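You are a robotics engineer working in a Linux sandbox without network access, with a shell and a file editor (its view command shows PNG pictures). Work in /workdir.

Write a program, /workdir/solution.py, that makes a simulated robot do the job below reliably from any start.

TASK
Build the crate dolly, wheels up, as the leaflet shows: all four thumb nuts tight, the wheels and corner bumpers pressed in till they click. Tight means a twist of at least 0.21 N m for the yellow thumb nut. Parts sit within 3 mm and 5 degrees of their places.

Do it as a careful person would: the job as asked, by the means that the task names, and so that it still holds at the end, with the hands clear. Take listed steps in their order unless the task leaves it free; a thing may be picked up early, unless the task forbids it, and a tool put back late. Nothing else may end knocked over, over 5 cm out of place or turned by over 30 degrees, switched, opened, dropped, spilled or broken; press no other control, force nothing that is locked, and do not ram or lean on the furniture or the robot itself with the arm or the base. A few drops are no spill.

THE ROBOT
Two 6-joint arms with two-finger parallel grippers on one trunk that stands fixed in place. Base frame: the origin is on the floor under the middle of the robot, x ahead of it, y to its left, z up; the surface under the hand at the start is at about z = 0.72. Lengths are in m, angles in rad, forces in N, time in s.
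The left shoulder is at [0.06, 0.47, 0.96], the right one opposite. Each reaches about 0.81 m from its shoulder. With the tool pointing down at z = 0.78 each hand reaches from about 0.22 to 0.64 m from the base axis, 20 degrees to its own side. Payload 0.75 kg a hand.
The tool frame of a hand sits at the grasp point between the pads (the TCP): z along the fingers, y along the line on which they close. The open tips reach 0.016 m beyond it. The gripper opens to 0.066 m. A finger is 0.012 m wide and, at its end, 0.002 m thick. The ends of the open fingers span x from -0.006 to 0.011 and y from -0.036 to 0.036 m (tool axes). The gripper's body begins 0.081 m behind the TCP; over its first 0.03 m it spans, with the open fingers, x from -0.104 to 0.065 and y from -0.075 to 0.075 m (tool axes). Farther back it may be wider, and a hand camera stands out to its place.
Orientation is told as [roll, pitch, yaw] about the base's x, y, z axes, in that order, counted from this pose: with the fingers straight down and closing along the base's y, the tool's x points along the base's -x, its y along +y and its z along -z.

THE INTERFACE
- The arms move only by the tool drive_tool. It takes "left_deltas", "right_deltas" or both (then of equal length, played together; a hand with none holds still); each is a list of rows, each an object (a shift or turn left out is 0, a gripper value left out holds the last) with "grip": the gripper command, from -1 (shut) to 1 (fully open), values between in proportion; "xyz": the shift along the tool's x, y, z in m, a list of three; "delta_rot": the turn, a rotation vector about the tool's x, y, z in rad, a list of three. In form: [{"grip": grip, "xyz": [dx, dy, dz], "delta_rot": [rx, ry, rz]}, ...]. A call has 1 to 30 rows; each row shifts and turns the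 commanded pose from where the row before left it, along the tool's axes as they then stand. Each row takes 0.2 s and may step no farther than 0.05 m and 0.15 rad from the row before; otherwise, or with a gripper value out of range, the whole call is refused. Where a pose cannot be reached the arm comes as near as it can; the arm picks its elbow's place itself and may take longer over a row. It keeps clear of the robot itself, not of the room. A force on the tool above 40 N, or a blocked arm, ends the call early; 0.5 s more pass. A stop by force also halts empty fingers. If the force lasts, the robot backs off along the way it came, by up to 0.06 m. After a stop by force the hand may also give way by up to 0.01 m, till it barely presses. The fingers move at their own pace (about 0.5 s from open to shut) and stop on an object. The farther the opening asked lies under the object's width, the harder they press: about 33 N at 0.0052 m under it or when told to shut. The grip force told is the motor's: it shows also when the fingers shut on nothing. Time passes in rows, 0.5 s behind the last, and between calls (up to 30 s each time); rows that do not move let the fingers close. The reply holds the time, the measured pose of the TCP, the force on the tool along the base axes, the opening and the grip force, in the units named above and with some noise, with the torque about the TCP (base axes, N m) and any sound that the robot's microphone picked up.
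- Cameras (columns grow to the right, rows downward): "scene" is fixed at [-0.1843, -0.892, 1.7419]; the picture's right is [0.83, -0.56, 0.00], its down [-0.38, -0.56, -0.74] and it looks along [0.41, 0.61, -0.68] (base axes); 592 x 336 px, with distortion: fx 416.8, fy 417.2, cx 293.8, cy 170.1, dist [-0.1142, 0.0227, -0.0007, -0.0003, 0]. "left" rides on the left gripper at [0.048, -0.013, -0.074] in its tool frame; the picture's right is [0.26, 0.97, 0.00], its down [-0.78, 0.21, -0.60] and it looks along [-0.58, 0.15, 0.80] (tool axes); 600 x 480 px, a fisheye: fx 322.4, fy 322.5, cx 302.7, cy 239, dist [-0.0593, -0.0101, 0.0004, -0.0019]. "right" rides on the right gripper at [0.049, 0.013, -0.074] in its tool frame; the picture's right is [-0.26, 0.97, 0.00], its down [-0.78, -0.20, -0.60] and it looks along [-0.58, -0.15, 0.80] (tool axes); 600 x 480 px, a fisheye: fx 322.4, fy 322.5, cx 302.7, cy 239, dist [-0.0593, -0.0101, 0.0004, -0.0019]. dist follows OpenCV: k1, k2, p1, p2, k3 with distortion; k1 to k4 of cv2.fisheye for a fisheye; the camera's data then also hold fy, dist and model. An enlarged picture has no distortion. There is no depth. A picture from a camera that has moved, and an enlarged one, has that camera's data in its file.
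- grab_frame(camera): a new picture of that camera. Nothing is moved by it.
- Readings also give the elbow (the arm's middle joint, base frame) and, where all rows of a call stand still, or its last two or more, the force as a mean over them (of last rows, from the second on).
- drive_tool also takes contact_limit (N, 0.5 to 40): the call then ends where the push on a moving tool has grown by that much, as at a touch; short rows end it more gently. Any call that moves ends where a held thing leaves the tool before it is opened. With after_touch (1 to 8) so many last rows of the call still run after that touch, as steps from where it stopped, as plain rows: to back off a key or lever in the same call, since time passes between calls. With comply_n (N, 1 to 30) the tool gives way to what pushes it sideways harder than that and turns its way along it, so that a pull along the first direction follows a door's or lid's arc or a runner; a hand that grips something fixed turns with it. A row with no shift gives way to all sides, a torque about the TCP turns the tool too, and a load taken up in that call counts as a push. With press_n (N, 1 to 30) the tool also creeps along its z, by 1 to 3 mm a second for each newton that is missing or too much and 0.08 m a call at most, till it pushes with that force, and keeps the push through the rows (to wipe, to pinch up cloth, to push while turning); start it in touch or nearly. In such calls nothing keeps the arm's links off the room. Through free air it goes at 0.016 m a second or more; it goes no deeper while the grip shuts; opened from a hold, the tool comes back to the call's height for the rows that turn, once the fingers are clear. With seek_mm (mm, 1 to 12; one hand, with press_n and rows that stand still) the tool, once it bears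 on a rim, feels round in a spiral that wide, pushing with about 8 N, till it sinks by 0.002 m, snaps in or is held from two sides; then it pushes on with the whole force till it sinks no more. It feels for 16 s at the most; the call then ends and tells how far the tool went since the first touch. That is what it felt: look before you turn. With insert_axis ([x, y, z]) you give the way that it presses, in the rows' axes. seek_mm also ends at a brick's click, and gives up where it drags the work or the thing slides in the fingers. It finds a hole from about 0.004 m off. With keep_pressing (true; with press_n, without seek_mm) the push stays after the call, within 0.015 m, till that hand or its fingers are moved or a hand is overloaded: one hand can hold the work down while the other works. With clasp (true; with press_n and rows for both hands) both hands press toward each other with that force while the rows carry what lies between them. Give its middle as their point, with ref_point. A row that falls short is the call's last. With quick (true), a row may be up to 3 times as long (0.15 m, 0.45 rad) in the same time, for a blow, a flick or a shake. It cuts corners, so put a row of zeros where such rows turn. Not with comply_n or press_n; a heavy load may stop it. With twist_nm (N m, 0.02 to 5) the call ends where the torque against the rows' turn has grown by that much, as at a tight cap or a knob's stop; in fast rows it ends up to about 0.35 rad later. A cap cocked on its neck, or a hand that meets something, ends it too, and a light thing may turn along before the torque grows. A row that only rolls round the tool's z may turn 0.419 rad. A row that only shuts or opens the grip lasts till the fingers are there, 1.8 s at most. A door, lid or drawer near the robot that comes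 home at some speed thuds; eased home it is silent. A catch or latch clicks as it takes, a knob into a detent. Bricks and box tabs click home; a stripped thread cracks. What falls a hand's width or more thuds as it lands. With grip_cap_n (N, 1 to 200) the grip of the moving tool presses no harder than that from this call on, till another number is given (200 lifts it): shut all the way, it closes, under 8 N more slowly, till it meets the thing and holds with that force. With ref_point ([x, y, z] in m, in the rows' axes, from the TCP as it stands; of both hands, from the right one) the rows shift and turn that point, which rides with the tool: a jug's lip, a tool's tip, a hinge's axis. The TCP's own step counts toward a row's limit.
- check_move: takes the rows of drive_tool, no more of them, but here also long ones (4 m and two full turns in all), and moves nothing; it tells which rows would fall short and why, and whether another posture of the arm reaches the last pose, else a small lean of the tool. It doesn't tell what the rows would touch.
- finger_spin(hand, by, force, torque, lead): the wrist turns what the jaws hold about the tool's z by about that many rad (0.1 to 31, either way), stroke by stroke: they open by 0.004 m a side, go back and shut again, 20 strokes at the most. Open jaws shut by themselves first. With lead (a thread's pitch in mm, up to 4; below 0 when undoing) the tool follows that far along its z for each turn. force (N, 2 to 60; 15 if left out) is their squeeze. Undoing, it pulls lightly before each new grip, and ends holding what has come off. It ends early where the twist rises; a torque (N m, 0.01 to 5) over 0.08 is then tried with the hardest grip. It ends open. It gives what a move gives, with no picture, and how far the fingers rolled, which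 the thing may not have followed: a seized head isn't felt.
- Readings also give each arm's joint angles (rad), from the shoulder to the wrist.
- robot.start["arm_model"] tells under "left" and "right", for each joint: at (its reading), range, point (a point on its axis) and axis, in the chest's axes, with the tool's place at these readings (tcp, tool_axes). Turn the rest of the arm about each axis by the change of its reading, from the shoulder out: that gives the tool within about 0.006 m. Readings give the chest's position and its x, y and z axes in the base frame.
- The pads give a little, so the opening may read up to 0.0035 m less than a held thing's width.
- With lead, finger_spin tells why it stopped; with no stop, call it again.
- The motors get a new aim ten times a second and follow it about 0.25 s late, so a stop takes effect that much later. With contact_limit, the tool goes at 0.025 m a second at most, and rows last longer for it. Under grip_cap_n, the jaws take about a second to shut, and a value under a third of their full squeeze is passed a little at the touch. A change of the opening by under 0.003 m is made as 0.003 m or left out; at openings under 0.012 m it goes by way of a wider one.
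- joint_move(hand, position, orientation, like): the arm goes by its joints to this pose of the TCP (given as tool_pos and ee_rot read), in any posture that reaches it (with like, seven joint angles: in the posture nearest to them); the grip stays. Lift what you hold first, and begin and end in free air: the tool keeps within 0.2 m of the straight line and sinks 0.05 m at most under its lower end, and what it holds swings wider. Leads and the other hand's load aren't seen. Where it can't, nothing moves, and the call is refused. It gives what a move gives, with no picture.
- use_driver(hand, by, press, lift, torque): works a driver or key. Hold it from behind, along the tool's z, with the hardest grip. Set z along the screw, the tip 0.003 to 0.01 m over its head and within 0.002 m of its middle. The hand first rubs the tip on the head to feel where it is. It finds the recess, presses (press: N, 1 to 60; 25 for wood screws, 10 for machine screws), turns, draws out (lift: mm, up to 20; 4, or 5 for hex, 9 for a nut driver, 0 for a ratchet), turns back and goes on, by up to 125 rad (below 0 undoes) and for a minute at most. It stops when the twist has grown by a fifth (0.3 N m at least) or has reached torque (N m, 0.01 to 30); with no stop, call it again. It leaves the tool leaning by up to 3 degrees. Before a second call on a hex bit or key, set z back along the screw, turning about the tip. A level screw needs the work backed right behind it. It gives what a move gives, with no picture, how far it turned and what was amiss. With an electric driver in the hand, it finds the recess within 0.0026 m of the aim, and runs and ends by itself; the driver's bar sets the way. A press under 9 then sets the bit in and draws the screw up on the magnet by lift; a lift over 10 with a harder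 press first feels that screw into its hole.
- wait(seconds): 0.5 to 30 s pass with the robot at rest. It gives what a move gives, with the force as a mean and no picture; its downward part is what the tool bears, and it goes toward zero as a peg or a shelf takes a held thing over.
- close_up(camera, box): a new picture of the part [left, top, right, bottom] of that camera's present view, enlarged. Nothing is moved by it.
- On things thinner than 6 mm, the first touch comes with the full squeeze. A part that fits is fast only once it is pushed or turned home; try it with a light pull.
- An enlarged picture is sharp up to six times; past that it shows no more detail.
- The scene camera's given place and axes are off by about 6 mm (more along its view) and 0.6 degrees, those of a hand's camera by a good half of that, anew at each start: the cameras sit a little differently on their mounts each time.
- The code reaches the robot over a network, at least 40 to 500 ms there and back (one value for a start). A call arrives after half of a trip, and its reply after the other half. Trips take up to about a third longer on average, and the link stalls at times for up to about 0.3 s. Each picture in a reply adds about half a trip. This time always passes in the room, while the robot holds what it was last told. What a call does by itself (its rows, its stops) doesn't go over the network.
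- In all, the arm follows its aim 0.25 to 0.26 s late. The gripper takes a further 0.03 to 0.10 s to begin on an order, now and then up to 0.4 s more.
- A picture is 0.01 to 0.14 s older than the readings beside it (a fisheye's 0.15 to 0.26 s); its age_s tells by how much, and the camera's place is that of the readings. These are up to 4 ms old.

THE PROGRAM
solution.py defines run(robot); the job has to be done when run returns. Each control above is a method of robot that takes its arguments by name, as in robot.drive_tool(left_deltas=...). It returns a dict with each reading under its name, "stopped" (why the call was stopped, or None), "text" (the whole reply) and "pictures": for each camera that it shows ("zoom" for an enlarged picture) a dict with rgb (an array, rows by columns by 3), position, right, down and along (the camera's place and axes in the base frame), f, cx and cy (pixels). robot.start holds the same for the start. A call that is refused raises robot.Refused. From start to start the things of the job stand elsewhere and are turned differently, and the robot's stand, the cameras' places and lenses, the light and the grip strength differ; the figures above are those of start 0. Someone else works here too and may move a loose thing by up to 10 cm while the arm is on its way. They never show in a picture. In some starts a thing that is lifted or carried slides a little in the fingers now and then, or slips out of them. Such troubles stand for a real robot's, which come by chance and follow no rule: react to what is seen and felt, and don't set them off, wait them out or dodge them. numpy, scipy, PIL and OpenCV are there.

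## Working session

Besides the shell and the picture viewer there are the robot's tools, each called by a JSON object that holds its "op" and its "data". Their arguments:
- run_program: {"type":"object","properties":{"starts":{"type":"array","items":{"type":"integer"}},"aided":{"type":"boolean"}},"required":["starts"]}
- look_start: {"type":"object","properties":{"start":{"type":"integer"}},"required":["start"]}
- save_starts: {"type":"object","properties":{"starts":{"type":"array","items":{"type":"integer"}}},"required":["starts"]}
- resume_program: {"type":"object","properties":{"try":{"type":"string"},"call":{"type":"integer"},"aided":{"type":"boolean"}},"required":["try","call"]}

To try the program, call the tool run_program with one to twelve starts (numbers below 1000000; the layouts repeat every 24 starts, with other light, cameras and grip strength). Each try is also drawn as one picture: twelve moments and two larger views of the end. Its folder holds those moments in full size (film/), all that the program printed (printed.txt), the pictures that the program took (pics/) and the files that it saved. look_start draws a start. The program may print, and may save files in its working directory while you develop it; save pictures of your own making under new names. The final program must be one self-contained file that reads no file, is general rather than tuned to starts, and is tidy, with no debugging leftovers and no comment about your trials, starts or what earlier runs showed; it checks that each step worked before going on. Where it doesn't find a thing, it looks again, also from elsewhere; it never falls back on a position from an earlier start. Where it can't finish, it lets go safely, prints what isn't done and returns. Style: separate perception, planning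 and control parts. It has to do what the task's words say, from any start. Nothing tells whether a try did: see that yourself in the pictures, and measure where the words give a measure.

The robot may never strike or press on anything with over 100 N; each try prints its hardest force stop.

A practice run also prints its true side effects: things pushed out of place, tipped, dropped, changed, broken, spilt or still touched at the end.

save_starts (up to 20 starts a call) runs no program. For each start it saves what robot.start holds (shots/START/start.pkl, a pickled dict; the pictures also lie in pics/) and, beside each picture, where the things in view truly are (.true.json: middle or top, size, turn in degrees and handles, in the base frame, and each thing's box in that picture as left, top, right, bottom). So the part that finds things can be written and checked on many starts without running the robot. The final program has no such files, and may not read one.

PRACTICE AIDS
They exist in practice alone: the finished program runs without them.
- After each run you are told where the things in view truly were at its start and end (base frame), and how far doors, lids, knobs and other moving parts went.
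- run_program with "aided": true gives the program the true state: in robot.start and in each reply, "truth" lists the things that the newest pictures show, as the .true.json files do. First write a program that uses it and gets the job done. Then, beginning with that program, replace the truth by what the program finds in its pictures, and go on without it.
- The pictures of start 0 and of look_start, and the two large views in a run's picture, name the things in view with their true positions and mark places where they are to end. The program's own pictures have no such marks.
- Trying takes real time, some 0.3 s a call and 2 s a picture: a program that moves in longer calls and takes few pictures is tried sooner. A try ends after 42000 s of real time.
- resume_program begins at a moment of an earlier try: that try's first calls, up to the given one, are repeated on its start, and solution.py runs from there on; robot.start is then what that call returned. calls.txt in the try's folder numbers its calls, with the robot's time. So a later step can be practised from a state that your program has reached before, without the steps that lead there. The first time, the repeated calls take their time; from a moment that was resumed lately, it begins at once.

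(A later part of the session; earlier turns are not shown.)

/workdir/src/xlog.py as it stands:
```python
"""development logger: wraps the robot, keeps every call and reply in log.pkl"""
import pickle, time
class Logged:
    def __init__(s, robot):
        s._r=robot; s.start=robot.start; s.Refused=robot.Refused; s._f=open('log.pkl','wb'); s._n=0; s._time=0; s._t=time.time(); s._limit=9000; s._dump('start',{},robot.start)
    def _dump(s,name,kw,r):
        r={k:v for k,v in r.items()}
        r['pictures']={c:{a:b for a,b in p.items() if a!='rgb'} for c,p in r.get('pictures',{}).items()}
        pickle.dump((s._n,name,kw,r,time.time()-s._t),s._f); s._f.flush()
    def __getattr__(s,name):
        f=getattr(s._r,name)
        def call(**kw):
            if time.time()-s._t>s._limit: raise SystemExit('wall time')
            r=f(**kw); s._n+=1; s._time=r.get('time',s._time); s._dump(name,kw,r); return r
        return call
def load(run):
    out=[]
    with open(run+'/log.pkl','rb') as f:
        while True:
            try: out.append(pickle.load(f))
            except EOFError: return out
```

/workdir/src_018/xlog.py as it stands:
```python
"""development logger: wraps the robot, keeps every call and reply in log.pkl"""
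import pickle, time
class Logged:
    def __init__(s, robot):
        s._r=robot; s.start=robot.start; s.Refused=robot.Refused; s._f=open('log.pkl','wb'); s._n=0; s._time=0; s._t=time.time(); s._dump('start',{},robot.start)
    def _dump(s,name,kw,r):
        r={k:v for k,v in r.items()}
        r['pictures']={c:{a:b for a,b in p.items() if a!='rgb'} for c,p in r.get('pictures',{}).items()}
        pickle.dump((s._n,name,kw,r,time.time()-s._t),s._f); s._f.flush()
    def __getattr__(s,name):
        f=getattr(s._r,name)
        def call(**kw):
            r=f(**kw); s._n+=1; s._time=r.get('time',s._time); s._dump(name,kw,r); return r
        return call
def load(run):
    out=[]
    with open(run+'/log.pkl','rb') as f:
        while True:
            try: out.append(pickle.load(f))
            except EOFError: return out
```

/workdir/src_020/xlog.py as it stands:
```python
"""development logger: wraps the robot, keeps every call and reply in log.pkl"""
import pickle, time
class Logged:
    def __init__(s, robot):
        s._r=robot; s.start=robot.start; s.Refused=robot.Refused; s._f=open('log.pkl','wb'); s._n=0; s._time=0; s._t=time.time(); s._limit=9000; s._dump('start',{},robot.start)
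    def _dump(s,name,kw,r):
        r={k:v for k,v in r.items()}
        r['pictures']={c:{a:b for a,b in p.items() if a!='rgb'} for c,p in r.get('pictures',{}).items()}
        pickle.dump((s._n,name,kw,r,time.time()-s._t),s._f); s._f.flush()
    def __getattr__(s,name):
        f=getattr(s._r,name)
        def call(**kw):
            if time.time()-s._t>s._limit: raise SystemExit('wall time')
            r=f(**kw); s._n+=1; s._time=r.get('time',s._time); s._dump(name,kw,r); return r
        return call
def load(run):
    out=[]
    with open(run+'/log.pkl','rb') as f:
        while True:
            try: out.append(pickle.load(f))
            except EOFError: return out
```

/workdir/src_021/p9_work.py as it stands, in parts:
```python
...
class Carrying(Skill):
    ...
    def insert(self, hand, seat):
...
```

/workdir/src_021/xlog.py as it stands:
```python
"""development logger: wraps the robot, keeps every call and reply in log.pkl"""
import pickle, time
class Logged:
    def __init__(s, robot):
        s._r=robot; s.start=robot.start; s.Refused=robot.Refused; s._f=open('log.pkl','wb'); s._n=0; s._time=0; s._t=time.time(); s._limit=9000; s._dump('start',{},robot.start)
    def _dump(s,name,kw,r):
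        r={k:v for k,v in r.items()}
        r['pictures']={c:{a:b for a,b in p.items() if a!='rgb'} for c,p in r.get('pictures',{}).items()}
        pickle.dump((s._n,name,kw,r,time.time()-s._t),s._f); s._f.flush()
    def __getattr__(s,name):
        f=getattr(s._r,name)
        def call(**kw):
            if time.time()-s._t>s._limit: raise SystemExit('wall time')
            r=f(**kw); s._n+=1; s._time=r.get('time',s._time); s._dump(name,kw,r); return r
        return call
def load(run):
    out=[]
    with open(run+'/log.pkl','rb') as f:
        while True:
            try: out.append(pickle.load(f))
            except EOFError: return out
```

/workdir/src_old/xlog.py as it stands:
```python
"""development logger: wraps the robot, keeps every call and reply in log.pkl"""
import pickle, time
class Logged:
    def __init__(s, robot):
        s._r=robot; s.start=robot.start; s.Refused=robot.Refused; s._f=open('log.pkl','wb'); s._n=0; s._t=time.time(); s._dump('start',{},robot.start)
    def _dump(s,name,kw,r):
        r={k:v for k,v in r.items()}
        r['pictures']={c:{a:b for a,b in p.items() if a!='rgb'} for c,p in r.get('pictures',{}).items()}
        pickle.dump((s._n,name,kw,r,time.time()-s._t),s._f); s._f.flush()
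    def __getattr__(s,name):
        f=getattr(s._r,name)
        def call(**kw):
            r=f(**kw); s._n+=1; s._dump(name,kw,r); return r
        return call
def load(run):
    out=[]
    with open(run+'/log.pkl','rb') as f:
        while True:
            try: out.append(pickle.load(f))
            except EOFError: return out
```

View /workdir/tmp/a.png

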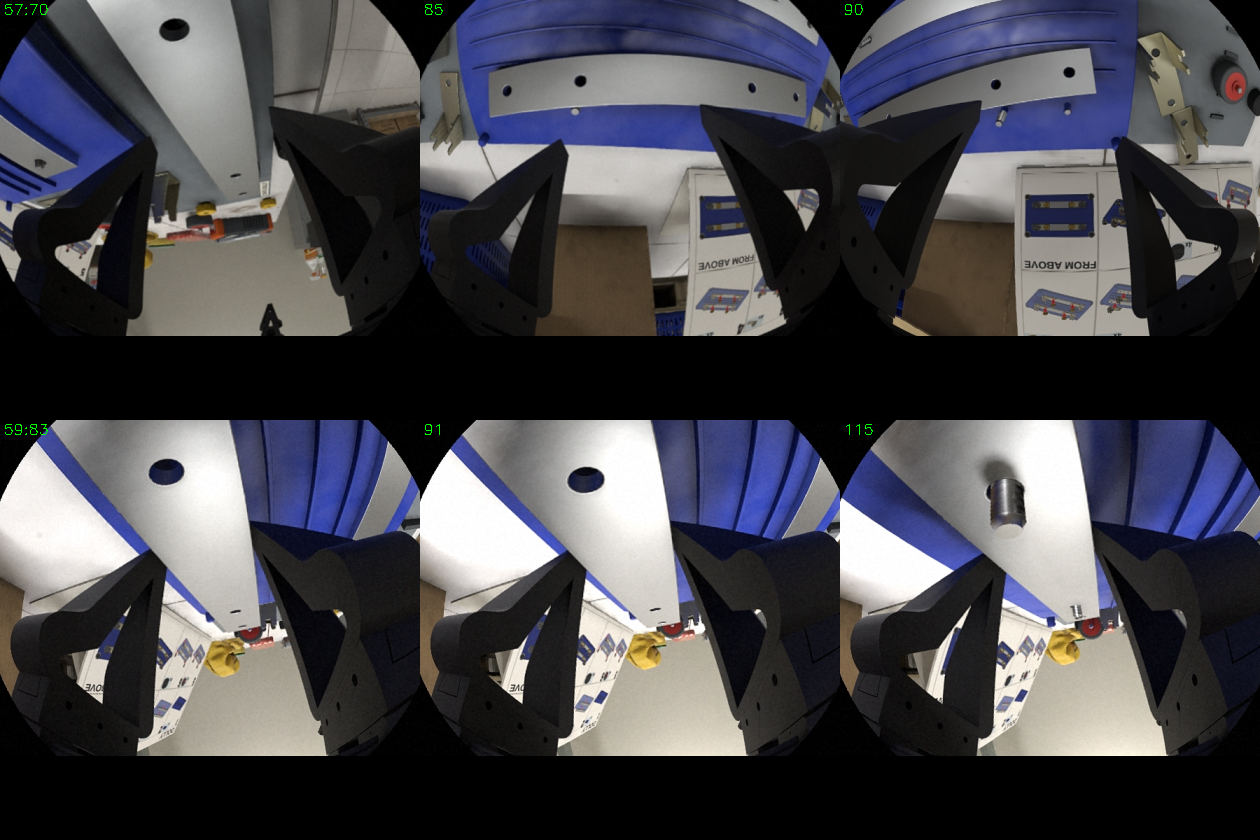

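```bash
cd /workdir; cat > tmp/t_ins.py <<'E'
import sys,re,glob
run,kind=sys.argv[1],sys.argv[2]
for f in sorted(glob.glob(f'/workdir/runs/{run}_start*/x.txt')):
    out=[];on=False
    for l in open(f):
        w=l.replace('[',' ').replace(']',' ').split()
        if len(w)<2: continue
        if w[1]=='STEP':
            on=w[2]=='carry' and w[4]==kind and ('far' in w[-2:] or 'near' in w[-2:])
            if on: out.append(f"\n  {w[0]} {w[3][0]} g{w[9]} c{w[11]} {' '.join(x[0] for x in w[13:])}:")
        elif on:
            if w[1]=='lined': out.append('|')
            elif w[1]=='lower' and float(w[4])>3.5: out.append(f'l{float(w[2]):.0f}:{float(w[4]):.0f}')
            elif w[1]=='peck': out.append(f'p{float(w[2]):.0f}')
            elif w[1]=='SEEK': out.append(f'S{float(w[2]):.0f}')
            elif w[1]=='hooked': out.append(f'h{float(w[4]):.0f}')
            elif w[1]=='down': out.append(f'd({w[2]} {w[3]} {float(w[4]):.0f})')
            elif w[1]=='TROUBLE': out.append('T:'+' '.join(w[2:8]))
    s=' '.join(out)
    if len(sys.argv)>3: s='\n'.join(x for x in s.split('\n') if x.count('|')!=1 or 'S' in x or 'T:' in x or 'l' in x.split(':',1)[-1]).replace('\n',' ;')+f'  [{s.count(chr(10))} tries]'
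    print(f.split('/')[-2][-2:],s[:420])
E
python3 tmp/t_ins.py 021 brace x; python3 tmp/t_ins.py 020 brace x; echo; python3 tmp/t_ins.py 021 fork x; echo; python3 tmp/t_ins.py 021 wheel x | grep -v "0 tries";  python3 tmp/t_ins.py 021 bumper x | grep -v "0 tries"
```

```text
48   [2 tries]
49  ;  61 r g3 c2.1 f: | l19:7 S-16 d(1.3 0.4 8)  [2 tries]
50  ;  36 r g0 c1.7 n: | l-3:4 d(2.1 0.6 10)   [2 tries]
51  ;  36 l g1 c2.3 n: | l-3:4 d(3. 0.7 8)  ;  131 r g2 c2.2 f: | l-3:4 d(0.2 1. 9)  [2 tries]
52  ;  36 l g0 c1.7 n: | l-3:4 d(2. 0.7 6)  ;  65 l g9 c4.8 f: | l-3:4 d(1.1 1.1 8)  [2 tries]
53  ;  80 l g3 c3.5 n: | l-3:4 d(2. 1.7 6)  ;  153 r g7 c2.0 f: | l19:7 S7 d(2.4 26.3 9) | d(1.2 1. 21)  [2 tries]
54   [2 tries]
55  ;  36 l g2 c2.1 n: | l-3:4 d(0.7 1.4 2)  ;  181 l g7 c1.9 f: T:the brace is no longer there  ;  189 r g3 c3.7 f: | l-3:5 d(1.9 1.6 16)  [3 tries]
56  ;  36 r g0 c1.0 n: | l-3:4 d(2.2 0.2 10)  ;  121 r g0 c0.8 f: | l-3:4 d(1.8 1. 6)  [2 tries]
57  ;  64 r g9 c4.7 f: T:stopped in row 2 (right hand):  [2 tries]
58  ;  36 r g0 c1.0 n: | l-3:4 d(1.6 0.5 7)  ;  114 r g0 c0.7 f: | l19:7 S7 d(5.1 26.3 25) | l19:7 S-17 l-3:5 d(3.9 2.4 16)  [2 tries]
59  ;  67 r g9 c4.7 f: | l19:8 S7 d(3.9 26.5 16) | l19:8 S7 d(4.1 26.3 34) | l19:8 S-12 l-3:9 S9 d(1.4 6.3 20) | l19:8 S7 d(3.3 26.3 33) T:the far brace does not go  [2 tries]
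12  ;  36 l g2 c2.5 n: | l19:7 S-17 l-3:4 d(2.2 1.6 14)   [2 tries]
13  ;  36 r g2 c1.3 f: | l-3:4 d(1.6 0.8 4)  ;  63 r g0 c1.7 n: | l-3:4 d(1.3 0.5 9)  [2 tries]
14  ;  77 l g3 c3.1 n: | l-3:4 d(0.7 1.1 14)  ;  192 r g3 c2.1 f: | l19:7 S6 d(7.7 26.1 12) | l-3:4 d(1.2 1.5 0)  [2 tries]
15  ;  136 r g2 c2.4 f: | l-3:4 d(2.5 1.2 7)  [2 tries]
16  ;  36 l g1 c1.9 n: | l-3:5 d(0.8 1.4 5)  ;  111 r g6 c2.7 f: | l19:6 S-14 d(1.1 -0. 8)  [2 tries]
17  ;  156 r g2 c3.1 f: | l-3:4 d(2.4 0.8 11)  [2 tries]
18   [1 tries]
19   [2 tries]
20  ;  65 l g9 c4.7 f: | l19:12 S10 d(4. 26.1 26) | l-3:5 d(0.9 2. 12)  [2 tries]
21  ;  36 r g1 c1.3 n: | l-3:4 d(2.2 0.2 8)  [1 tries]
22  ;  36 r g0 c1.0 n: | l19:7 S-18 l-3:4 d(1.2 1. 10)  ;  153 r g2 c1.3 f: | l-3:4 d(1.5 0.5 7)  [2 tries]
23  ;  162 l g3 c2.8 f: | l-3:4 d(1.3 2. 11)  [2 tries]

48  ;  96 r g0 c1.3 f r: | h12 l-3:4 d(0.5 0.9 11)  ;  127 l g2 c2.3 f l: | h20 | h8 l-3:4 d(0.9 1.3 4)  ;  166 l g0 c2.4 n l: | h11 l-3:4 d(0.9 1. 5)   [4 tries]
49  ;  91 r g0 c0.9 f r: | h10 l-3:4 d(0.4 1.2 7)  ;  119 l g0 c2.0 n l: | h9 l-3:4 d(1.1 0.6 6)  ;  144 r g0 c2.3 n r: | h11 l-3:4 d(0.9 0.9 6)  ;  167 l g4 c4.6 f l: | h20 | h20 | h21 T:something is in the way of  ;  249 l g0 c1.2 f l: | h20 | h19 | h11 l-3:4 d(0.9 0.8 5)  [5 tries]
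50  ;  89 l g2 c0.8 f l: | | h12 l-3:4 d(0.5 1.1 7)  ;  122 r g1 c1.3 f r: | h12 l-3:4 d(0.6 1.1 8)  ;  152 l g0 c2.7 n l: | h10 l-3:4 d(1.1 0.9 10)  ;  179 r g0 c2.9 n r: | h10 l-3:4 d(0.5 1.1 5)  [4 tries]
51  ;  162 l g0 c0.8 f l: | h11 l-3:4 d(0.5 1.3 7)  ;  189 r g1 c0.8 f r: | h10 l-3:4 d(0.3 1.1 5)  ;  217 r g0 c2.2 n r: | h10 l-3:4 d(0.3 1.2 11)  ;  239 l g0 c2.9 n l: | h10 l-3:4 d(0.6 0.9 5)  [4 tries]
52  ;  96 l g1 c1.1 f l: | h11 l-3:4 d(0.5 1.3 7)  ;  124 r g0 c1.8 n r: | h12 l-3:4 d(1. 0.8 7)  ;  152 r g2 c1.9 f r: | h20 | h20 | h20 T:something is in the way of T:the fork has slid too far  ;  264 r g1 c2.4 f r: | h13 l-3:4 d(0.6 1.3 5)  [5 tries]
53  ;  193 r g0 c0.7 f r: | h10 l-3:4 d(1.1 1.1 17)  ;  216 l g0 c1.0 f l: | h10 l-3:4 d(1.2 1.1 14)  ;  240 r g1 c2.0 n r: | h10 l-3:4 d(0.5 1.4 7)  ;  263 l g1 c2.0 n l: T:the fork is no longer there  ;  270 l g0 c1.8 n l: | h10 l-3:4 d(0.5 1. 3)  [5 tries]
54  ;  144 r g0 c0.9 f r: | h15 l-3:4 d(0.2 0.9 11)  ;  170 l g0 c2.7 n l: | h14 l-3:4 d(1.1 0.8 8)  ;  194 l g3 c3.1 f l: | h10 l-3:4 d(0.2 1.1 3)   [4 tries]
55  ;  217 l g0 c1.1 f l: | h9 l-3:4 d(0.6 0.9 6)  ;  246 r g0 c1.2 f r: | h10 l-3:4 d(0.4 0.9 7)  ;  275 r g0 c2.4 n r: | h12 l-3:4 d(0.6 0.9 6)   [4 tries]
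56  ;  147 r g0 c0.5 f r: | h12 l-3:4 d(0.8 0.5 16)  ;  174 l g2 c1.9 f l: | h10 l-3:4 d(0.7 1. 3)  ;  199 r g0 c3.0 n r: T:the fork is no longer there  ;  207 r g8 c3.8 n r: | h11 l-3:4 d(0.6 0.8 9)  ;  255 l g0 c2.1 n l: | h10 l-3:4 d(0.3 1. 8)  [5 tries]
57   [0 tries]
58  ;  152 r g0 c1.3 f r: | h19 | h11 l-3:4 d(0.8 0.9 8)  ;  185 l g2 c2.0 f l: T:stopped in row 4 (left hand):  ;  205 l g0 c2.2 n l: | h13 l-3:4 d(0.9 0.8 4)  ;  232 l g3 c3.0 f l: | h10 l-3:4 d(0.3 1.1 6)  ;  264 r g7 c3.0 n r: | h10 l-3:4 d(0.7 1. 7)  [5 tries]
59   [0 tries]

50  ;  844 r g0 c3.7 n r: | l-3:4 d(0.9 1.1 9)   [4 tries]
51  ;  735 r g0 c0.0 f r: | l4:4 S-5 d(1.5 0.2 7)  ;  774 r g6 c6.2 n r: | l-3:4 d(0.2 0.5 14)  ;  810 l g31 c7.7 f l: | l-3:4 d(0.8 0.4 4)  ;  847 l g29 c10.5 n l: | l-3:4 d(0.5 0.6 1)  [4 tries]
53  ;  1145 l g10 c8.4 f l: | l-3:4 d(0.4 0.4 6)  ;  1253 l g28 c9.9 n l: | l27:4 S-24 l-3:6 d(1.7 0.9 10)  [4 tries]
56  ;  858 l g10 c7.2 f l: | l-3:4 d(0.3 0.8 3)  ;  903 l g28 c9.5 n l: | l-3:5 d(1.4 1.2 2)   [4 tries]
50  ;  927 l g0 c0.0 f l: | l-3:5 d(0. 2.1 14)  ;  961 r g0 c0.0 f r: | l5:7 S-5 d(0.7 0.4 22)  ;  1030 l g7 c1.5 n l: | l-3:4 d(0.6 0.5 16)  ;  1066 r g7 c1.6 n r: | l-3:4 d(1.9 -0. 7)  [4 tries]
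51  ;  989 l g0 c1.0 n l: | l5:5 S-5 d(0.5 0.3 22)  ;  1023 r g1 c1.1 n r: | l-3:5 d(0.5 1.9 20)  [4 tries]
53  ;  1293 l g7 c1.1 f l: | l5:7 S-3 d(0.7 0.3 11)  ;  1397 l g7 c1.7 n l: | l5:7 S-6 d(1.4 -0. 3)  ;  1421 r g4 c3.4 n r: | l-3:5 d(1.4 2.6 41)  [4 tries]
56  ;  1024 l g4 c2.4 f l: | | l-3:5 d(1.1 2.9 9)  ;  1103 l g0 c1.0 n l: | l-3:5 d(0.6 2.3 37)  ;  1144 r g1 c1.1 n r: | l-3:6 d(0.3 3.8 46) | l-3:5 d(0.4 2. 16)  [4 tries]
```

```bash
cd /workdir; (awk '$1>=152 && $1<=203' runs/021_start52/x.txt;  awk '$1>=167 && $1<=211' runs/021_start49/x.txt; awk '$1>=249 && $1<=285' runs/021_start49/x.txt) | grep "hooked\|lined\|TROUBLE\|refit fork" | cut -c1-130; python3 - <<'E'
import sys; sys.path.insert(0,'src')
from xlog import load
from collections import Counter
import glob
for d in sorted(glob.glob('runs/021_start*')):
    print(d[-2:],Counter(str(r.get('heard')) for n,name,kw,r,t in load(d) if r.get('heard')),end=' ')
E
```

```text
152   refit fork 0.47 268 [ 0.3  1.  -0.2 -2.   3.5  4. ]
156   refit fork 0.51 285 [ -0.8   0.2   0.8  -2.1  -2.5 -10.9]
158   refit fork 0.59 350 [-0.   0.2  0.8 -3.9 -0.8  4.4]
166   refit fork 0.54 362 [ 0.1  0.7  0.8  0.8 -0.3 -2.1]
168   refit fork 0.54 365 [-0.  -0.1  0.1 -0.   0.1 -0.2]
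172   lined up [ 0.  -0.2 -0.9  0.   0.4 -0.7]
174   refit fork 0.56 347 [-0.3  0.7  1.7 74.9 14.1 12. ]
174   hooked [-0.8 -2.7 20.5] [ 3.4 15.6 78.3] [-8.4 -4.7 -2.4]
176   refit fork 0.53 354 [-0.  -0.1  0.2 -0.7  0.9  2.5]
182   lined up [ 0.1 -0.  -1.7 -1.9 -1.8 -3. ]
184   refit fork 0.59 342 [-0.   0.8  2.4 98.7  1.1  0.7]
184   hooked [-2.5 -1.1 19.6] [ 2.9 13.5 96.8] [-16.7 -11.8   3. ]
186   refit fork 0.51 352 [-0.  -0.1  0.2 -0.6  0.7  1.7]
192   lined up [ 0.7 -0.2  1.7 -0.5 -3.2  1.3]
194   refit fork 0.52 341 [ 0.2  0.8  1.7 87.  -5.3 -3.6]
194   hooked [-2.7 -2.1 19.7] [ 3.7 13.8 94.5] [8.1 5.  0.2]
196   refit fork 0.52 334 [-0.1 -0.3  0.3 -0.3 -1.2  0.3]
201 TROUBLE something is in the way of the hand
203   refit fork 0.62 340 [  0.4   1.    5.3 216.8 -14.6 -13.7]
203 TROUBLE the fork has slid too far in the hand
167   refit fork 0.44 278 [ 0.4  0.2  0.2  0.1  1.4 -4.5]
171   refit fork 0.56 280 [-0.4 -0.6  1.1 -0.5  0.7  8.8]
173   refit fork 0.53 336 [ 0.3 -0.1  0.6  0.5 -3.  -2.6]
181   refit fork 0.59 339 [-0.3  0.8  0.2  5.1 10.1 -9.7]
183   refit fork 0.56 344 [-0.   0.1  0.1 -1.6  0.9 -0.4]
185   lined up [-0.4 -0.3  1.  -2.5  0.6  0.9]
187   refit fork 0.54 335 [  0.2  -0.7   1.6 -68.9  -7.8   3.1]
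187   hooked [ 2.5 -2.7 19.7] [ 3.3 14.8 80.7] [-14.8   9.6   2. ]
189   refit fork 0.57 339 [-0.   0.2  0.1  0.1 -0.3 -1.4]
195   lined up [-0.3 -0.9  1.  -2.9  1.7 -0.9]
197   refit fork 0.53 336 [  0.1  -0.6   1.  -47.7  -3.8   3.8]
197   hooked [ 2.  -3.3 19.5] [ 4.  16.2 53.4] [ 18.6 -13.1  -2.8]
199   refit fork 0.55 341 [-0.  -0.   0.2 -8.3 -0.8 -0.9]
205   lined up [-1.3 -0.  -1.1 -1.9  1.3 -1.2]
207   refit fork 0.60 333 [   0.3   -1.1    3.9 -154.4   -8.9    8.7]
207   hooked [ 2.  -4.8 20.9] [  5.7  11.  159.9] [-17.2  12.8   0. ]
209   refit fork 0.48 334 [-0.2  0.1  0.  -1.7  6.3 -6.3]
211 TROUBLE something is in the way of the hand
253   refit fork 0.62 264 [ 0.5 -0.4  0.1 -0.6  5.3 -1.5]
255   refit fork 0.56 322 [-0.2  0.1 -0.1  0.6 -1.2 -0.1]
262   refit fork 0.52 334 [-0.1  1.3  0.1  3.5 -2.1 -8.5]
264   refit fork 0.47 331 [ 0.  -0.1 -0.1 -1.2 -2.3  0.2]
269   lined up [ 0.1 -0.6  0.2  1.1 -2.4 -1. ]
271   refit fork 0.56 332 [  0.1   0.1   2.4 -73.    2.6   8.4]
271   hooked [ 4.1 -2.6 19.6] [ 4.1 14.6 82.6] [-6.   6.3  4.5]
273   refit fork 0.49 334 [ -0.   -0.1   0.4 -15.3   0.   -0.7]
274   lined up [-0.1 -0.   0.2  5.5  0.1  3.3]
276   refit fork 0.46 318 [  0.2  -0.4   0.8 -57.9   3.6   4.9]
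276   hooked [ 3.7 -1.8 18.9] [ 4.8 15.  64.7] [-10.9  11.    4.6]
278   refit fork 0.45 320 [-0.   0.1  0.3 -1.8  5.8 -0.6]
279   lined up [-0.  -0.2  1.   1.7  0.8  0.2]
281   refit fork 0.45 320 [ 0.1 -0.1 -0.5  1.6  3.9  0.9]
281   hooked [ 0.3 -1.  10.7] [ 1.1 11.1  9.2] [ 8.8 -8.4 -4.1]
284   refit fork 0.47 317 [ 0.1  0.1  0.4  2.  -7.1  3.6]
48 Counter() 49 Counter() 50 Counter({'snap': 8}) 51 Counter({'snap': 8}) 52 Counter() 53 Counter({'snap': 8}) 54 Counter() 55 Counter() 56 Counter({'snap': 8}) 57 Counter() 58 Counter() 59 Counter() 
```

```bash
cd /workdir; cat src/replay.py; cat src/xlog.py | head -50; sed -n '/^def fit_bodies/,$p' src/p3_view.py; cat tmp/ed.py
```

```text
"""development: look at the pictures of a logged run again"""
import sys,time,pickle,glob,os,json
from p6_sight import *
from dev import overlay,montage
from xlog import load
cv2.setNumThreads(1)
np.set_printoptions(precision=1,suppress=True,linewidth=220)
class Fake: pass
def pic(f):
    p=json.load(open(f[:-4]+'.json')); p['rgb']=cv2.imread(f)[:,:,::-1].copy(); return p
def replay(run):
    d=glob.glob(f'/workdir/runs/{run}')[0]; log=load(d); fs=sorted(glob.glob(d+'/pics/*.png'))
    r=Fake(); r.start=log[0][3]
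    for f in fs[:3]: r.start['pictures'][os.path.basename(f)[4:-4]]=pic(f)
    rig=Rig(r); w=World(rig.belief); s=Sight(rig,w)
    def frames():
        k=3
        for n,name,kw,rep,t in log[1:]:
            if name in('grab_frame','close_up'):
                f=fs[k]; k+=1
                if kw['camera']!='scene' and name=='grab_frame': yield n,rig.hands[kw['camera']],pic(f)
            elif 'left_width' in rep: rig.read(rep)
    return r,rig,w,s,frames()
def begin(r,rig,w,s):
    vs=[s.take(rig.hands[c],r.start['pictures'][c]) for c in SIDES]
    sc,D=find_deck(vs+[View(r.start['pictures']['scene'])])
    rig.belief.place('deck',D,[.015,.015,.0003,.001,.001,.04]); rig.belief.place('mat',D@inverse(DECK_HOME),[.003,.003,.0003,.0005,.0005,.005])
    C=rig.belief.covariance; a,b=rig.belief.slots['deck'],rig.belief.slots['mat']
    T=np.diag([1,1,0,0,0,1.])@C[a,a]; C[b,b]+=T; C[a,b]=C[b,a]=T
    for y in (-.172,.172): w.parts.append(Part('brace','mat',pose((BLOCK_X,y,BLOCK_HEIGHT))))
    return vs
"""development logger: wraps the robot, keeps every call and reply in log.pkl"""
import pickle, time
class Logged:
    def __init__(s, robot):
        s._r=robot; s.start=robot.start; s.Refused=robot.Refused; s._f=open('log.pkl','wb'); s._n=0; s._time=0; s._t=time.time(); s._limit=9000; s._dump('start',{},robot.start)
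    def _dump(s,name,kw,r):
        r={k:v for k,v in r.items()}
        r['pictures']={c:{a:b for a,b in p.items() if a!='rgb'} for c,p in r.get('pictures',{}).items()}
        pickle.dump((s._n,name,kw,r,time.time()-s._t),s._f); s._f.flush()
    def __getattr__(s,name):
        f=getattr(s._r,name)
        def call(**kw):
            if time.time()-s._t>s._limit: raise SystemExit('wall time')
            r=f(**kw); s._n+=1; s._time=r.get('time',s._time); s._dump(name,kw,r); return r
        return call
def load(run):
    out=[]
    with open(run+'/log.pkl','rb') as f:
        while True:
            try: out.append(pickle.load(f))
            except EOFError: return out
def fit_bodies(view, bodies, pivot, spread, others=(), search=True):
    """The rigid motion of the bodies that lays their outlines on the edges in the view."""
    spread = np.diag(spread) if np.ndim(spread) == 1 else spread
    starts = [np.zeros(6), *(search_motion(view, bodies, others, pivot, spread) if search else [])]
    fits = [refine_motion(view, bodies, others, pivot, spread, twist) for twist in starts]
    return max(fits, key=lambda fit: fit.support - 0.004 * np.square(np.linalg.solve(spread, fit.twist)).sum())
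def sub(path, old, new):
    path='/workdir/src/'+path
    s=open(path).read()
    assert s.count(old)==1, (path, old, s.count(old))
    open(path,'w').write(s.replace(old,new))
def between(path, a, b, new):
    path='/workdir/src/'+path
    s=open(path).read()
    assert s.count(a)==1, (path, a, s.count(a))
    i=s.index(a); j=s.index(b,i+1) if b else len(s)
    open(path,'w').write(s[:i]+new+s[j:])
```

```bash
cd /workdir; sed -n '1,/^def fit_bodies/p' src/p3_view.py
```

```text
from p0_base import *
from p1_shape import *
# ======================================================================
# Perception: pictures, and fitting shapes to their edges
# ======================================================================

COLOUR_TRUST = np.array([0, 0.9, 0.6, 0.7, 0.4, 0.8, 0.8])


def edge_strength(gradient):
    """0 for the grain of a picture, towards 1 for a plain edge."""
    square = np.maximum(gradient - 0.006, 0) ** 2
    return square / (square + 0.022 ** 2)


class View:
    """One picture with its lens and the pose of its camera."""

    BINS = 8

    def __init__(self, picture):
        self.rgb = np.asarray(picture["rgb"])
        self.height, self.width = self.rgb.shape[:2]
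        self.model = picture.get("model") if picture.get("dist") is not None else None
        self.dist = picture.get("dist")
        self.focal = np.array([picture["f"], picture.get("fy", picture["f"])], float)
        self.centre = np.array([picture["cx"], picture["cy"]], float)
        axes = np.array([picture["right"], picture["down"], picture["along"]], float).T
        self.frame = pose(picture["position"], Rotation.from_matrix(axes).as_matrix())
        self.blockers = []
        self.tone = cv2.GaussianBlur(np.log(self.rgb.astype(np.float32) + 20), (0, 0), 0.8)
        self._cache = {}

    @property
    def eye(self):
        return self.frame[:3, 3]

    def project(self, points):
        local = (np.asarray(points, float) - self.eye) @ self.frame[:3, :3]
        if self.model == "fisheye":
            off_axis = np.maximum(np.hypot(local[..., 0], local[..., 1]), 1e-9)
            angle = np.minimum(np.arctan2(off_axis, local[..., 2]), 1.5)
            flat = local[..., :2] * (self._fisheye(angle) / off_axis)[..., None]
        else:
            flat = local[..., :2] / np.maximum(local[..., 2:], 1e-4)
            if self.model:
                flat = self._radial(flat)
        return flat * self.focal + self.centre

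    def _fisheye(self, angle):
        k1, k2, k3, k4 = self.dist
        square = angle * angle
        return angle * (1 + square * (k1 + square * (k2 + square * (k3 + square * k4))))

    def _radial(self, flat):
        k1, k2, p1, p2, k3 = self.dist
        x, y = flat[..., 0], flat[..., 1]
        square = np.minimum(x * x + y * y, 1.5)
        gain = 1 + square * (k1 + square * (k2 + square * k3))
        return np.stack([x * gain + 2 * p1 * x * y + p2 * (square + 2 * x * x),
                         y * gain + 2 * p2 * x * y + p1 * (square + 2 * y * y)], -1)

    def contains(self, pixels, border=3):
        inside = ((pixels[..., 0] > border) & (pixels[..., 0] < self.width - 1 - border)
                  & (pixels[..., 1] > border) & (pixels[..., 1] < self.height - 1 - border))
        if self.model == "fisheye":
            inside &= np.linalg.norm(pixels - self.centre, axis=-1) < 0.49 * self.width
        return inside

    def sees(self, points, bodies=()):
        seen = self.contains(self.project(points))
        for body in (*self.blockers, *bodies):
            if seen.any():
                seen[seen] = ~body.hides(self.eye, points[seen])
        return seen

    def sample(self, image, pixels):
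        """The image's values at a table of pixels."""
        return cv2.remap(image, np.asarray(pixels, np.float32), None, cv2.INTER_LINEAR,
                         borderMode=cv2.BORDER_REPLICATE)

    def cached(self, key, make):
        if key not in self._cache:
            self._cache[key] = make()
        return self._cache[key]

    def chroma(self):
        """Yellowness and redness, with the light's colour cast taken out."""
        red, green, blue = cv2.split(self.tone)
        yellowness, redness = (red + green) / 2 - blue, red - green
        grey = (np.abs(yellowness) < 0.18) & (np.abs(redness) < 0.18) & (green > 4.5) & (self.rgb.max(2) < 250)
        if grey.sum() > 2000:
            yellowness -= np.median(yellowness[grey][::7])
            redness -= np.median(redness[grey][::7])
        return yellowness, redness

    def colour(self, name):
        """A picture that steps by about 1 between a thing of this colour and what is round it."""
        def make():
            if name in ("light", "dark"):
                return self.tone.mean(2) * (3.0 if name == "light" else -3.0)
            yellowness, redness = self.cached("chroma", self.chroma)
            if name == "blue":
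                return ramp(-yellowness, 0.12, 0.38)
            if name == "red":
                return ramp(redness, 0.25, 0.5)
            if name == "yellow":
                return ramp(yellowness, 0.35, 0.65) * ramp(redness, 0.55, 0.4)
            return (ramp(yellowness, 0.07, 0.15) * ramp(yellowness, 0.65, 0.5) * ramp(redness, 0.2, 0.1)
                    * ramp(self.tone[..., 1], 3.9, 4.2))
        return self.cached(name, make)

    def edge_maps(self, blur):
        """How near each pixel is to an edge, for each direction of its normal; coarser with more blur."""
        def sharp():
            dx = cv2.Sobel(self.tone, cv2.CV_32F, 1, 0, scale=1 / 8)
            dy = cv2.Sobel(self.tone, cv2.CV_32F, 0, 1, scale=1 / 8)
            xx, xy, yy = (cv2.transform(product, np.full((1, 3), 1 / 3)) for product in (dx * dx, dx * dy, dy * dy))
            spread = np.hypot(xx - yy, 2 * xy) + 1e-12
            size = np.sqrt(spread)
            strength = edge_strength(size) * (size > 0.75 * cv2.dilate(size, np.ones((3, 3), np.uint8)))
            cosine, sine = (xx - yy) / spread, 2 * xy / spread
            return [(255 * strength * np.clip(2 * math.cos(a) * cosine + 2 * math.sin(a) * sine - 1, 0, 1))
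                    .astype(np.uint8) for a in np.arange(self.BINS) * 2 * math.pi / self.BINS]

        def make():
            step = max(1, blur // 4)
            box = np.ones((2 * (blur // 2) + 1,) * 2, np.uint8)
            maps = np.array([cv2.GaussianBlur(cv2.dilate(m, box)[::step, ::step], (0, 0), 0.6 * blur / step)
                             for m in self.cached("edges", sharp)])
            maps[:, [0, -1], :] = maps[:, :, [0, -1]] = 0
            return maps
        return self.cached(("edges", blur), make)


class Outline:
    """The edge points of some bodies that a view shows, spread evenly over the picture."""

    def __init__(self, view, bodies, others=(), spacing=4.0):
        self.view = view
        pieces = []
        for body in bodies:
            points, tangents, outward, colours, weights = body.shape.outline(carry(inverse(body.frame), view.eye))
            axes = body.frame[:3, :3].T
            pieces.append((carry(body.frame, points), tangents @ axes, outward @ axes, colours, weights * body.weight))
        points, tangents, outward, colours, weights = (np.concatenate(piece) for piece in zip(*pieces))
        pixels = view.project(points)
        keep = view.contains(pixels) & (np.abs((tangents * unit(points - view.eye)).sum(1)) < 0.968)
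        keep = np.flatnonzero(keep)
        keep = keep[view.sees(points[keep], (*bodies, *others))]
        keep = keep[np.unique((pixels[keep] // spacing).astype(int) @ (1, 4096), return_index=True)[1]]
        self.points, self.pixels, self.colours, self.weights = points[keep], pixels[keep], colours[keep], weights[keep]
        along, out = (view.project(self.points + 0.1 * MM * way[keep]) - self.pixels for way in (tangents, outward))
        normals = unit(along)[:, ::-1] * (1, -1)
        self.normals = normals * np.where((normals * out).sum(1) < 0, -1, 1)[:, None]

    def __len__(self):
        return len(self.points)

    def thin_out(self, count, random):
        """Keep so many points, the weighty ones rather, which then all count the same."""
        chances = np.cumsum(self.weights)
        keep = np.searchsorted(chances, (np.arange(count) + random.random()) / count * chances[-1])
        keep, repeats = np.unique(keep, return_counts=True)
        self.points, self.pixels, self.normals = self.points[keep], self.pixels[keep], self.normals[keep]
        self.colours, self.weights = self.colours[keep], repeats / count

    def flow(self, pivot):
        """Pixels moved by each point per unit of twist about the pivot: (points, 2, 6)."""
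        step = 0.05 * MM
        shift = np.stack([self.view.project(self.points + step * axis) - self.pixels for axis in np.eye(3)], -1) / step
        return np.concatenate([shift, np.cross((self.points - pivot)[:, None, :], shift)], -1)

    def colour_steps(self, pixels, gap):
        """For a row of pixels for each point: how well the colours to both sides suit its edge."""
        factors = np.ones(pixels.shape[:2], np.float32)
        for index in np.unique(self.colours[self.colours > 0]):
            own = self.colours == index
            image, side = self.view.colour(COLOURS[index]), gap * self.normals[own, None, :]
            step = self.view.sample(image, pixels[own] - side) - self.view.sample(image, pixels[own] + side)
            factors[own] = 1 - COLOUR_TRUST[index] * ramp(step, 0.6, 0.1)
        return factors

    def scores(self, shifts, blur):
        """How well the outline lies on edges, for each column of a table of shifts of its points."""
        maps, step = self.view.edge_maps(blur), max(1, blur // 4)
        pixels = self.pixels[:, None, :].astype(np.float32) + shifts
        columns = np.clip(pixels[..., 0] / step + 0.5, 0, maps.shape[2] - 1).astype(np.int32)
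        rows = np.clip(pixels[..., 1] / step + 0.5, 0, maps.shape[1] - 1).astype(np.int32)
        bins = np.round(np.arctan2(self.normals[:, 1], self.normals[:, 0]) / math.pi * View.BINS).astype(int)
        near = maps[bins[:, None] % View.BINS, rows, columns] * self.colour_steps(pixels, 1.5 + 0.7 * blur)
        return self.weights @ near / (255 * self.weights.sum())

    def edges_found(self, reach):
        """Offsets and strengths of the picture's edges along each point's normal."""
        steps = np.arange(-reach - 2, reach + 3, dtype=float)
        across = self.pixels[:, None, :] + steps[None, :, None] * self.normals[:, None, :]
        along = self.normals[:, None, ::-1] * (1, -1)
        left, middle, right = (self.view.sample(self.view.tone, across + k * along) for k in (-1.3, 0, 1.3))
        profile = (left + middle + right) / 3
        normal = np.sqrt(((profile[:, 2:] - profile[:, :-2]) ** 2).mean(2)) / 2
        sideways = np.sqrt(((right - left) ** 2).mean(2))[:, 2:-2] / 2.6
        before, here, after = normal[:, :-2], normal[:, 1:-1], normal[:, 2:]
        peak = (here >= before) & (here > after) & (sideways < 0.6 * here)
        offsets = steps[2:-2] + 0.5 * (before - after) / np.minimum(before - 2 * here + after, -1e-9)
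        strengths = edge_strength(here) * self.colour_steps(across[:, 2:-2], 2.5)
        return np.where(peak, offsets, 0), np.where(peak, strengths, 0)


class Fit:
    """A fitted twist about a pivot, the share of the outline that bears it out, and what the edges tell."""

    def __init__(self, pivot, twist):
        self.pivot, self.twist = pivot, twist
        self.support, self.count = 0.0, 0
        self.information, self.evidence = np.zeros((6, 6)), np.zeros(6)

    @property
    def motion(self):
        return twisted(np.eye(4), self.twist, self.pivot)


def moved_bodies(bodies, motion):
    return [Body(b.shape, motion @ b.frame, b.margin, b.weight) for b in bodies]


def search_motion(view, bodies, others, pivot, spread, keep=3):
    """Twists that bring the outlines roughly onto edges, best first: a shrinking random search."""
    random = np.random.default_rng(0)
    outline = Outline(view, bodies, others, spacing=5.0)
    if len(outline) < 5:
        return [np.zeros(6)]
    outline.thin_out(240, random)
    flow = (outline.flow(pivot) @ spread).astype(np.float32)
    gains, modes = np.linalg.eigh(np.einsum("n,nij,nik->jk", outline.weights, flow, flow))
    gains = np.sqrt(np.maximum(gains, 1e-9))

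    def score(trials, blur):
        shifts = (flow @ trials.T.astype(np.float32)).transpose(0, 2, 1)
        return outline.scores(shifts, blur) - 0.004 * (trials * trials).sum(1)

    def distinct(trials, scores, apart, count):
        scaled, chosen = trials @ modes * gains, []
        while len(chosen) < count and scores.max() > -np.inf:
            chosen.append(scores.argmax())
            scores[np.linalg.norm(scaled - scaled[chosen[-1]], axis=1) < apart] = -np.inf
        return trials[chosen]

    blurs = [b for b in (16, 8, 4) if b < 0.8 * gains.max()] + [2]
    trials = np.vstack([np.zeros(6), 1.2 * random.standard_normal((600 * len(blurs), 6))])
    for blur in blurs:
        trials = distinct(trials, score(trials, blur), blur, 12)
        for size in (1.0, 0.7, 0.4):
            steps = random.standard_normal((len(trials), 32, 6)) * np.minimum(size * blur / gains, 0.6)
            steps[:, 0] = 0
            near = trials[:, None] + steps @ modes.T
            best = score(near.reshape(-1, 6), blur).reshape(len(trials), -1).argmax(1)
            trials = near[np.arange(len(trials)), best]
    return list(distinct(trials, score(trials, 2), 3, keep) @ spread.T)


def refine_motion(view, bodies, others, pivot, spread, twist, widths=(4.0, 2.0, 1.0)):
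    """Least squares on the nearest edges, with the spread as the prior."""
    prior = np.linalg.inv(spread @ spread.T)
    fit = Fit(pivot, twist)
    for width in widths:
        outline = Outline(view, moved_bodies(bodies, fit.motion), others)
        if len(outline) < 5:
            return Fit(pivot, twist)
        rates = np.einsum("ni,nij->nj", outline.normals, outline.flow(pivot + fit.twist[:3]))
        offsets, strengths = outline.edges_found(int(2.5 * width) + 1)
        rows, step = np.arange(len(rates)), np.zeros(6)
        for scale in np.geomspace(width, max(0.5 * width, 0.7), 5):
            misses = offsets - (rates @ step)[:, None]
            weights = strengths / (1 + (misses / (1.5 * scale)) ** 2) ** 2
            best = weights.argmax(1)
            weight, miss = weights[rows, best] * outline.weights, misses[rows, best]
            weighted = rates * weight[:, None] / (1.5 * scale) ** 2
            fit.information = weighted.T @ rates
            step = step + np.linalg.solve(prior + fit.information, weighted.T @ miss - prior @ (fit.twist + step))
        fit.twist = np.r_[fit.twist[:3] + step[:3], turn_vector(turn(step[3:]) @ turn(fit.twist[3:]))]
        fit.evidence = (prior + fit.information) @ fit.twist
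        fit.support, fit.count = float(weight.sum() / outline.weights.sum()), len(weight)
    return fit


def fit_bodies(view, bodies, pivot, spread, others=(), search=True):
```

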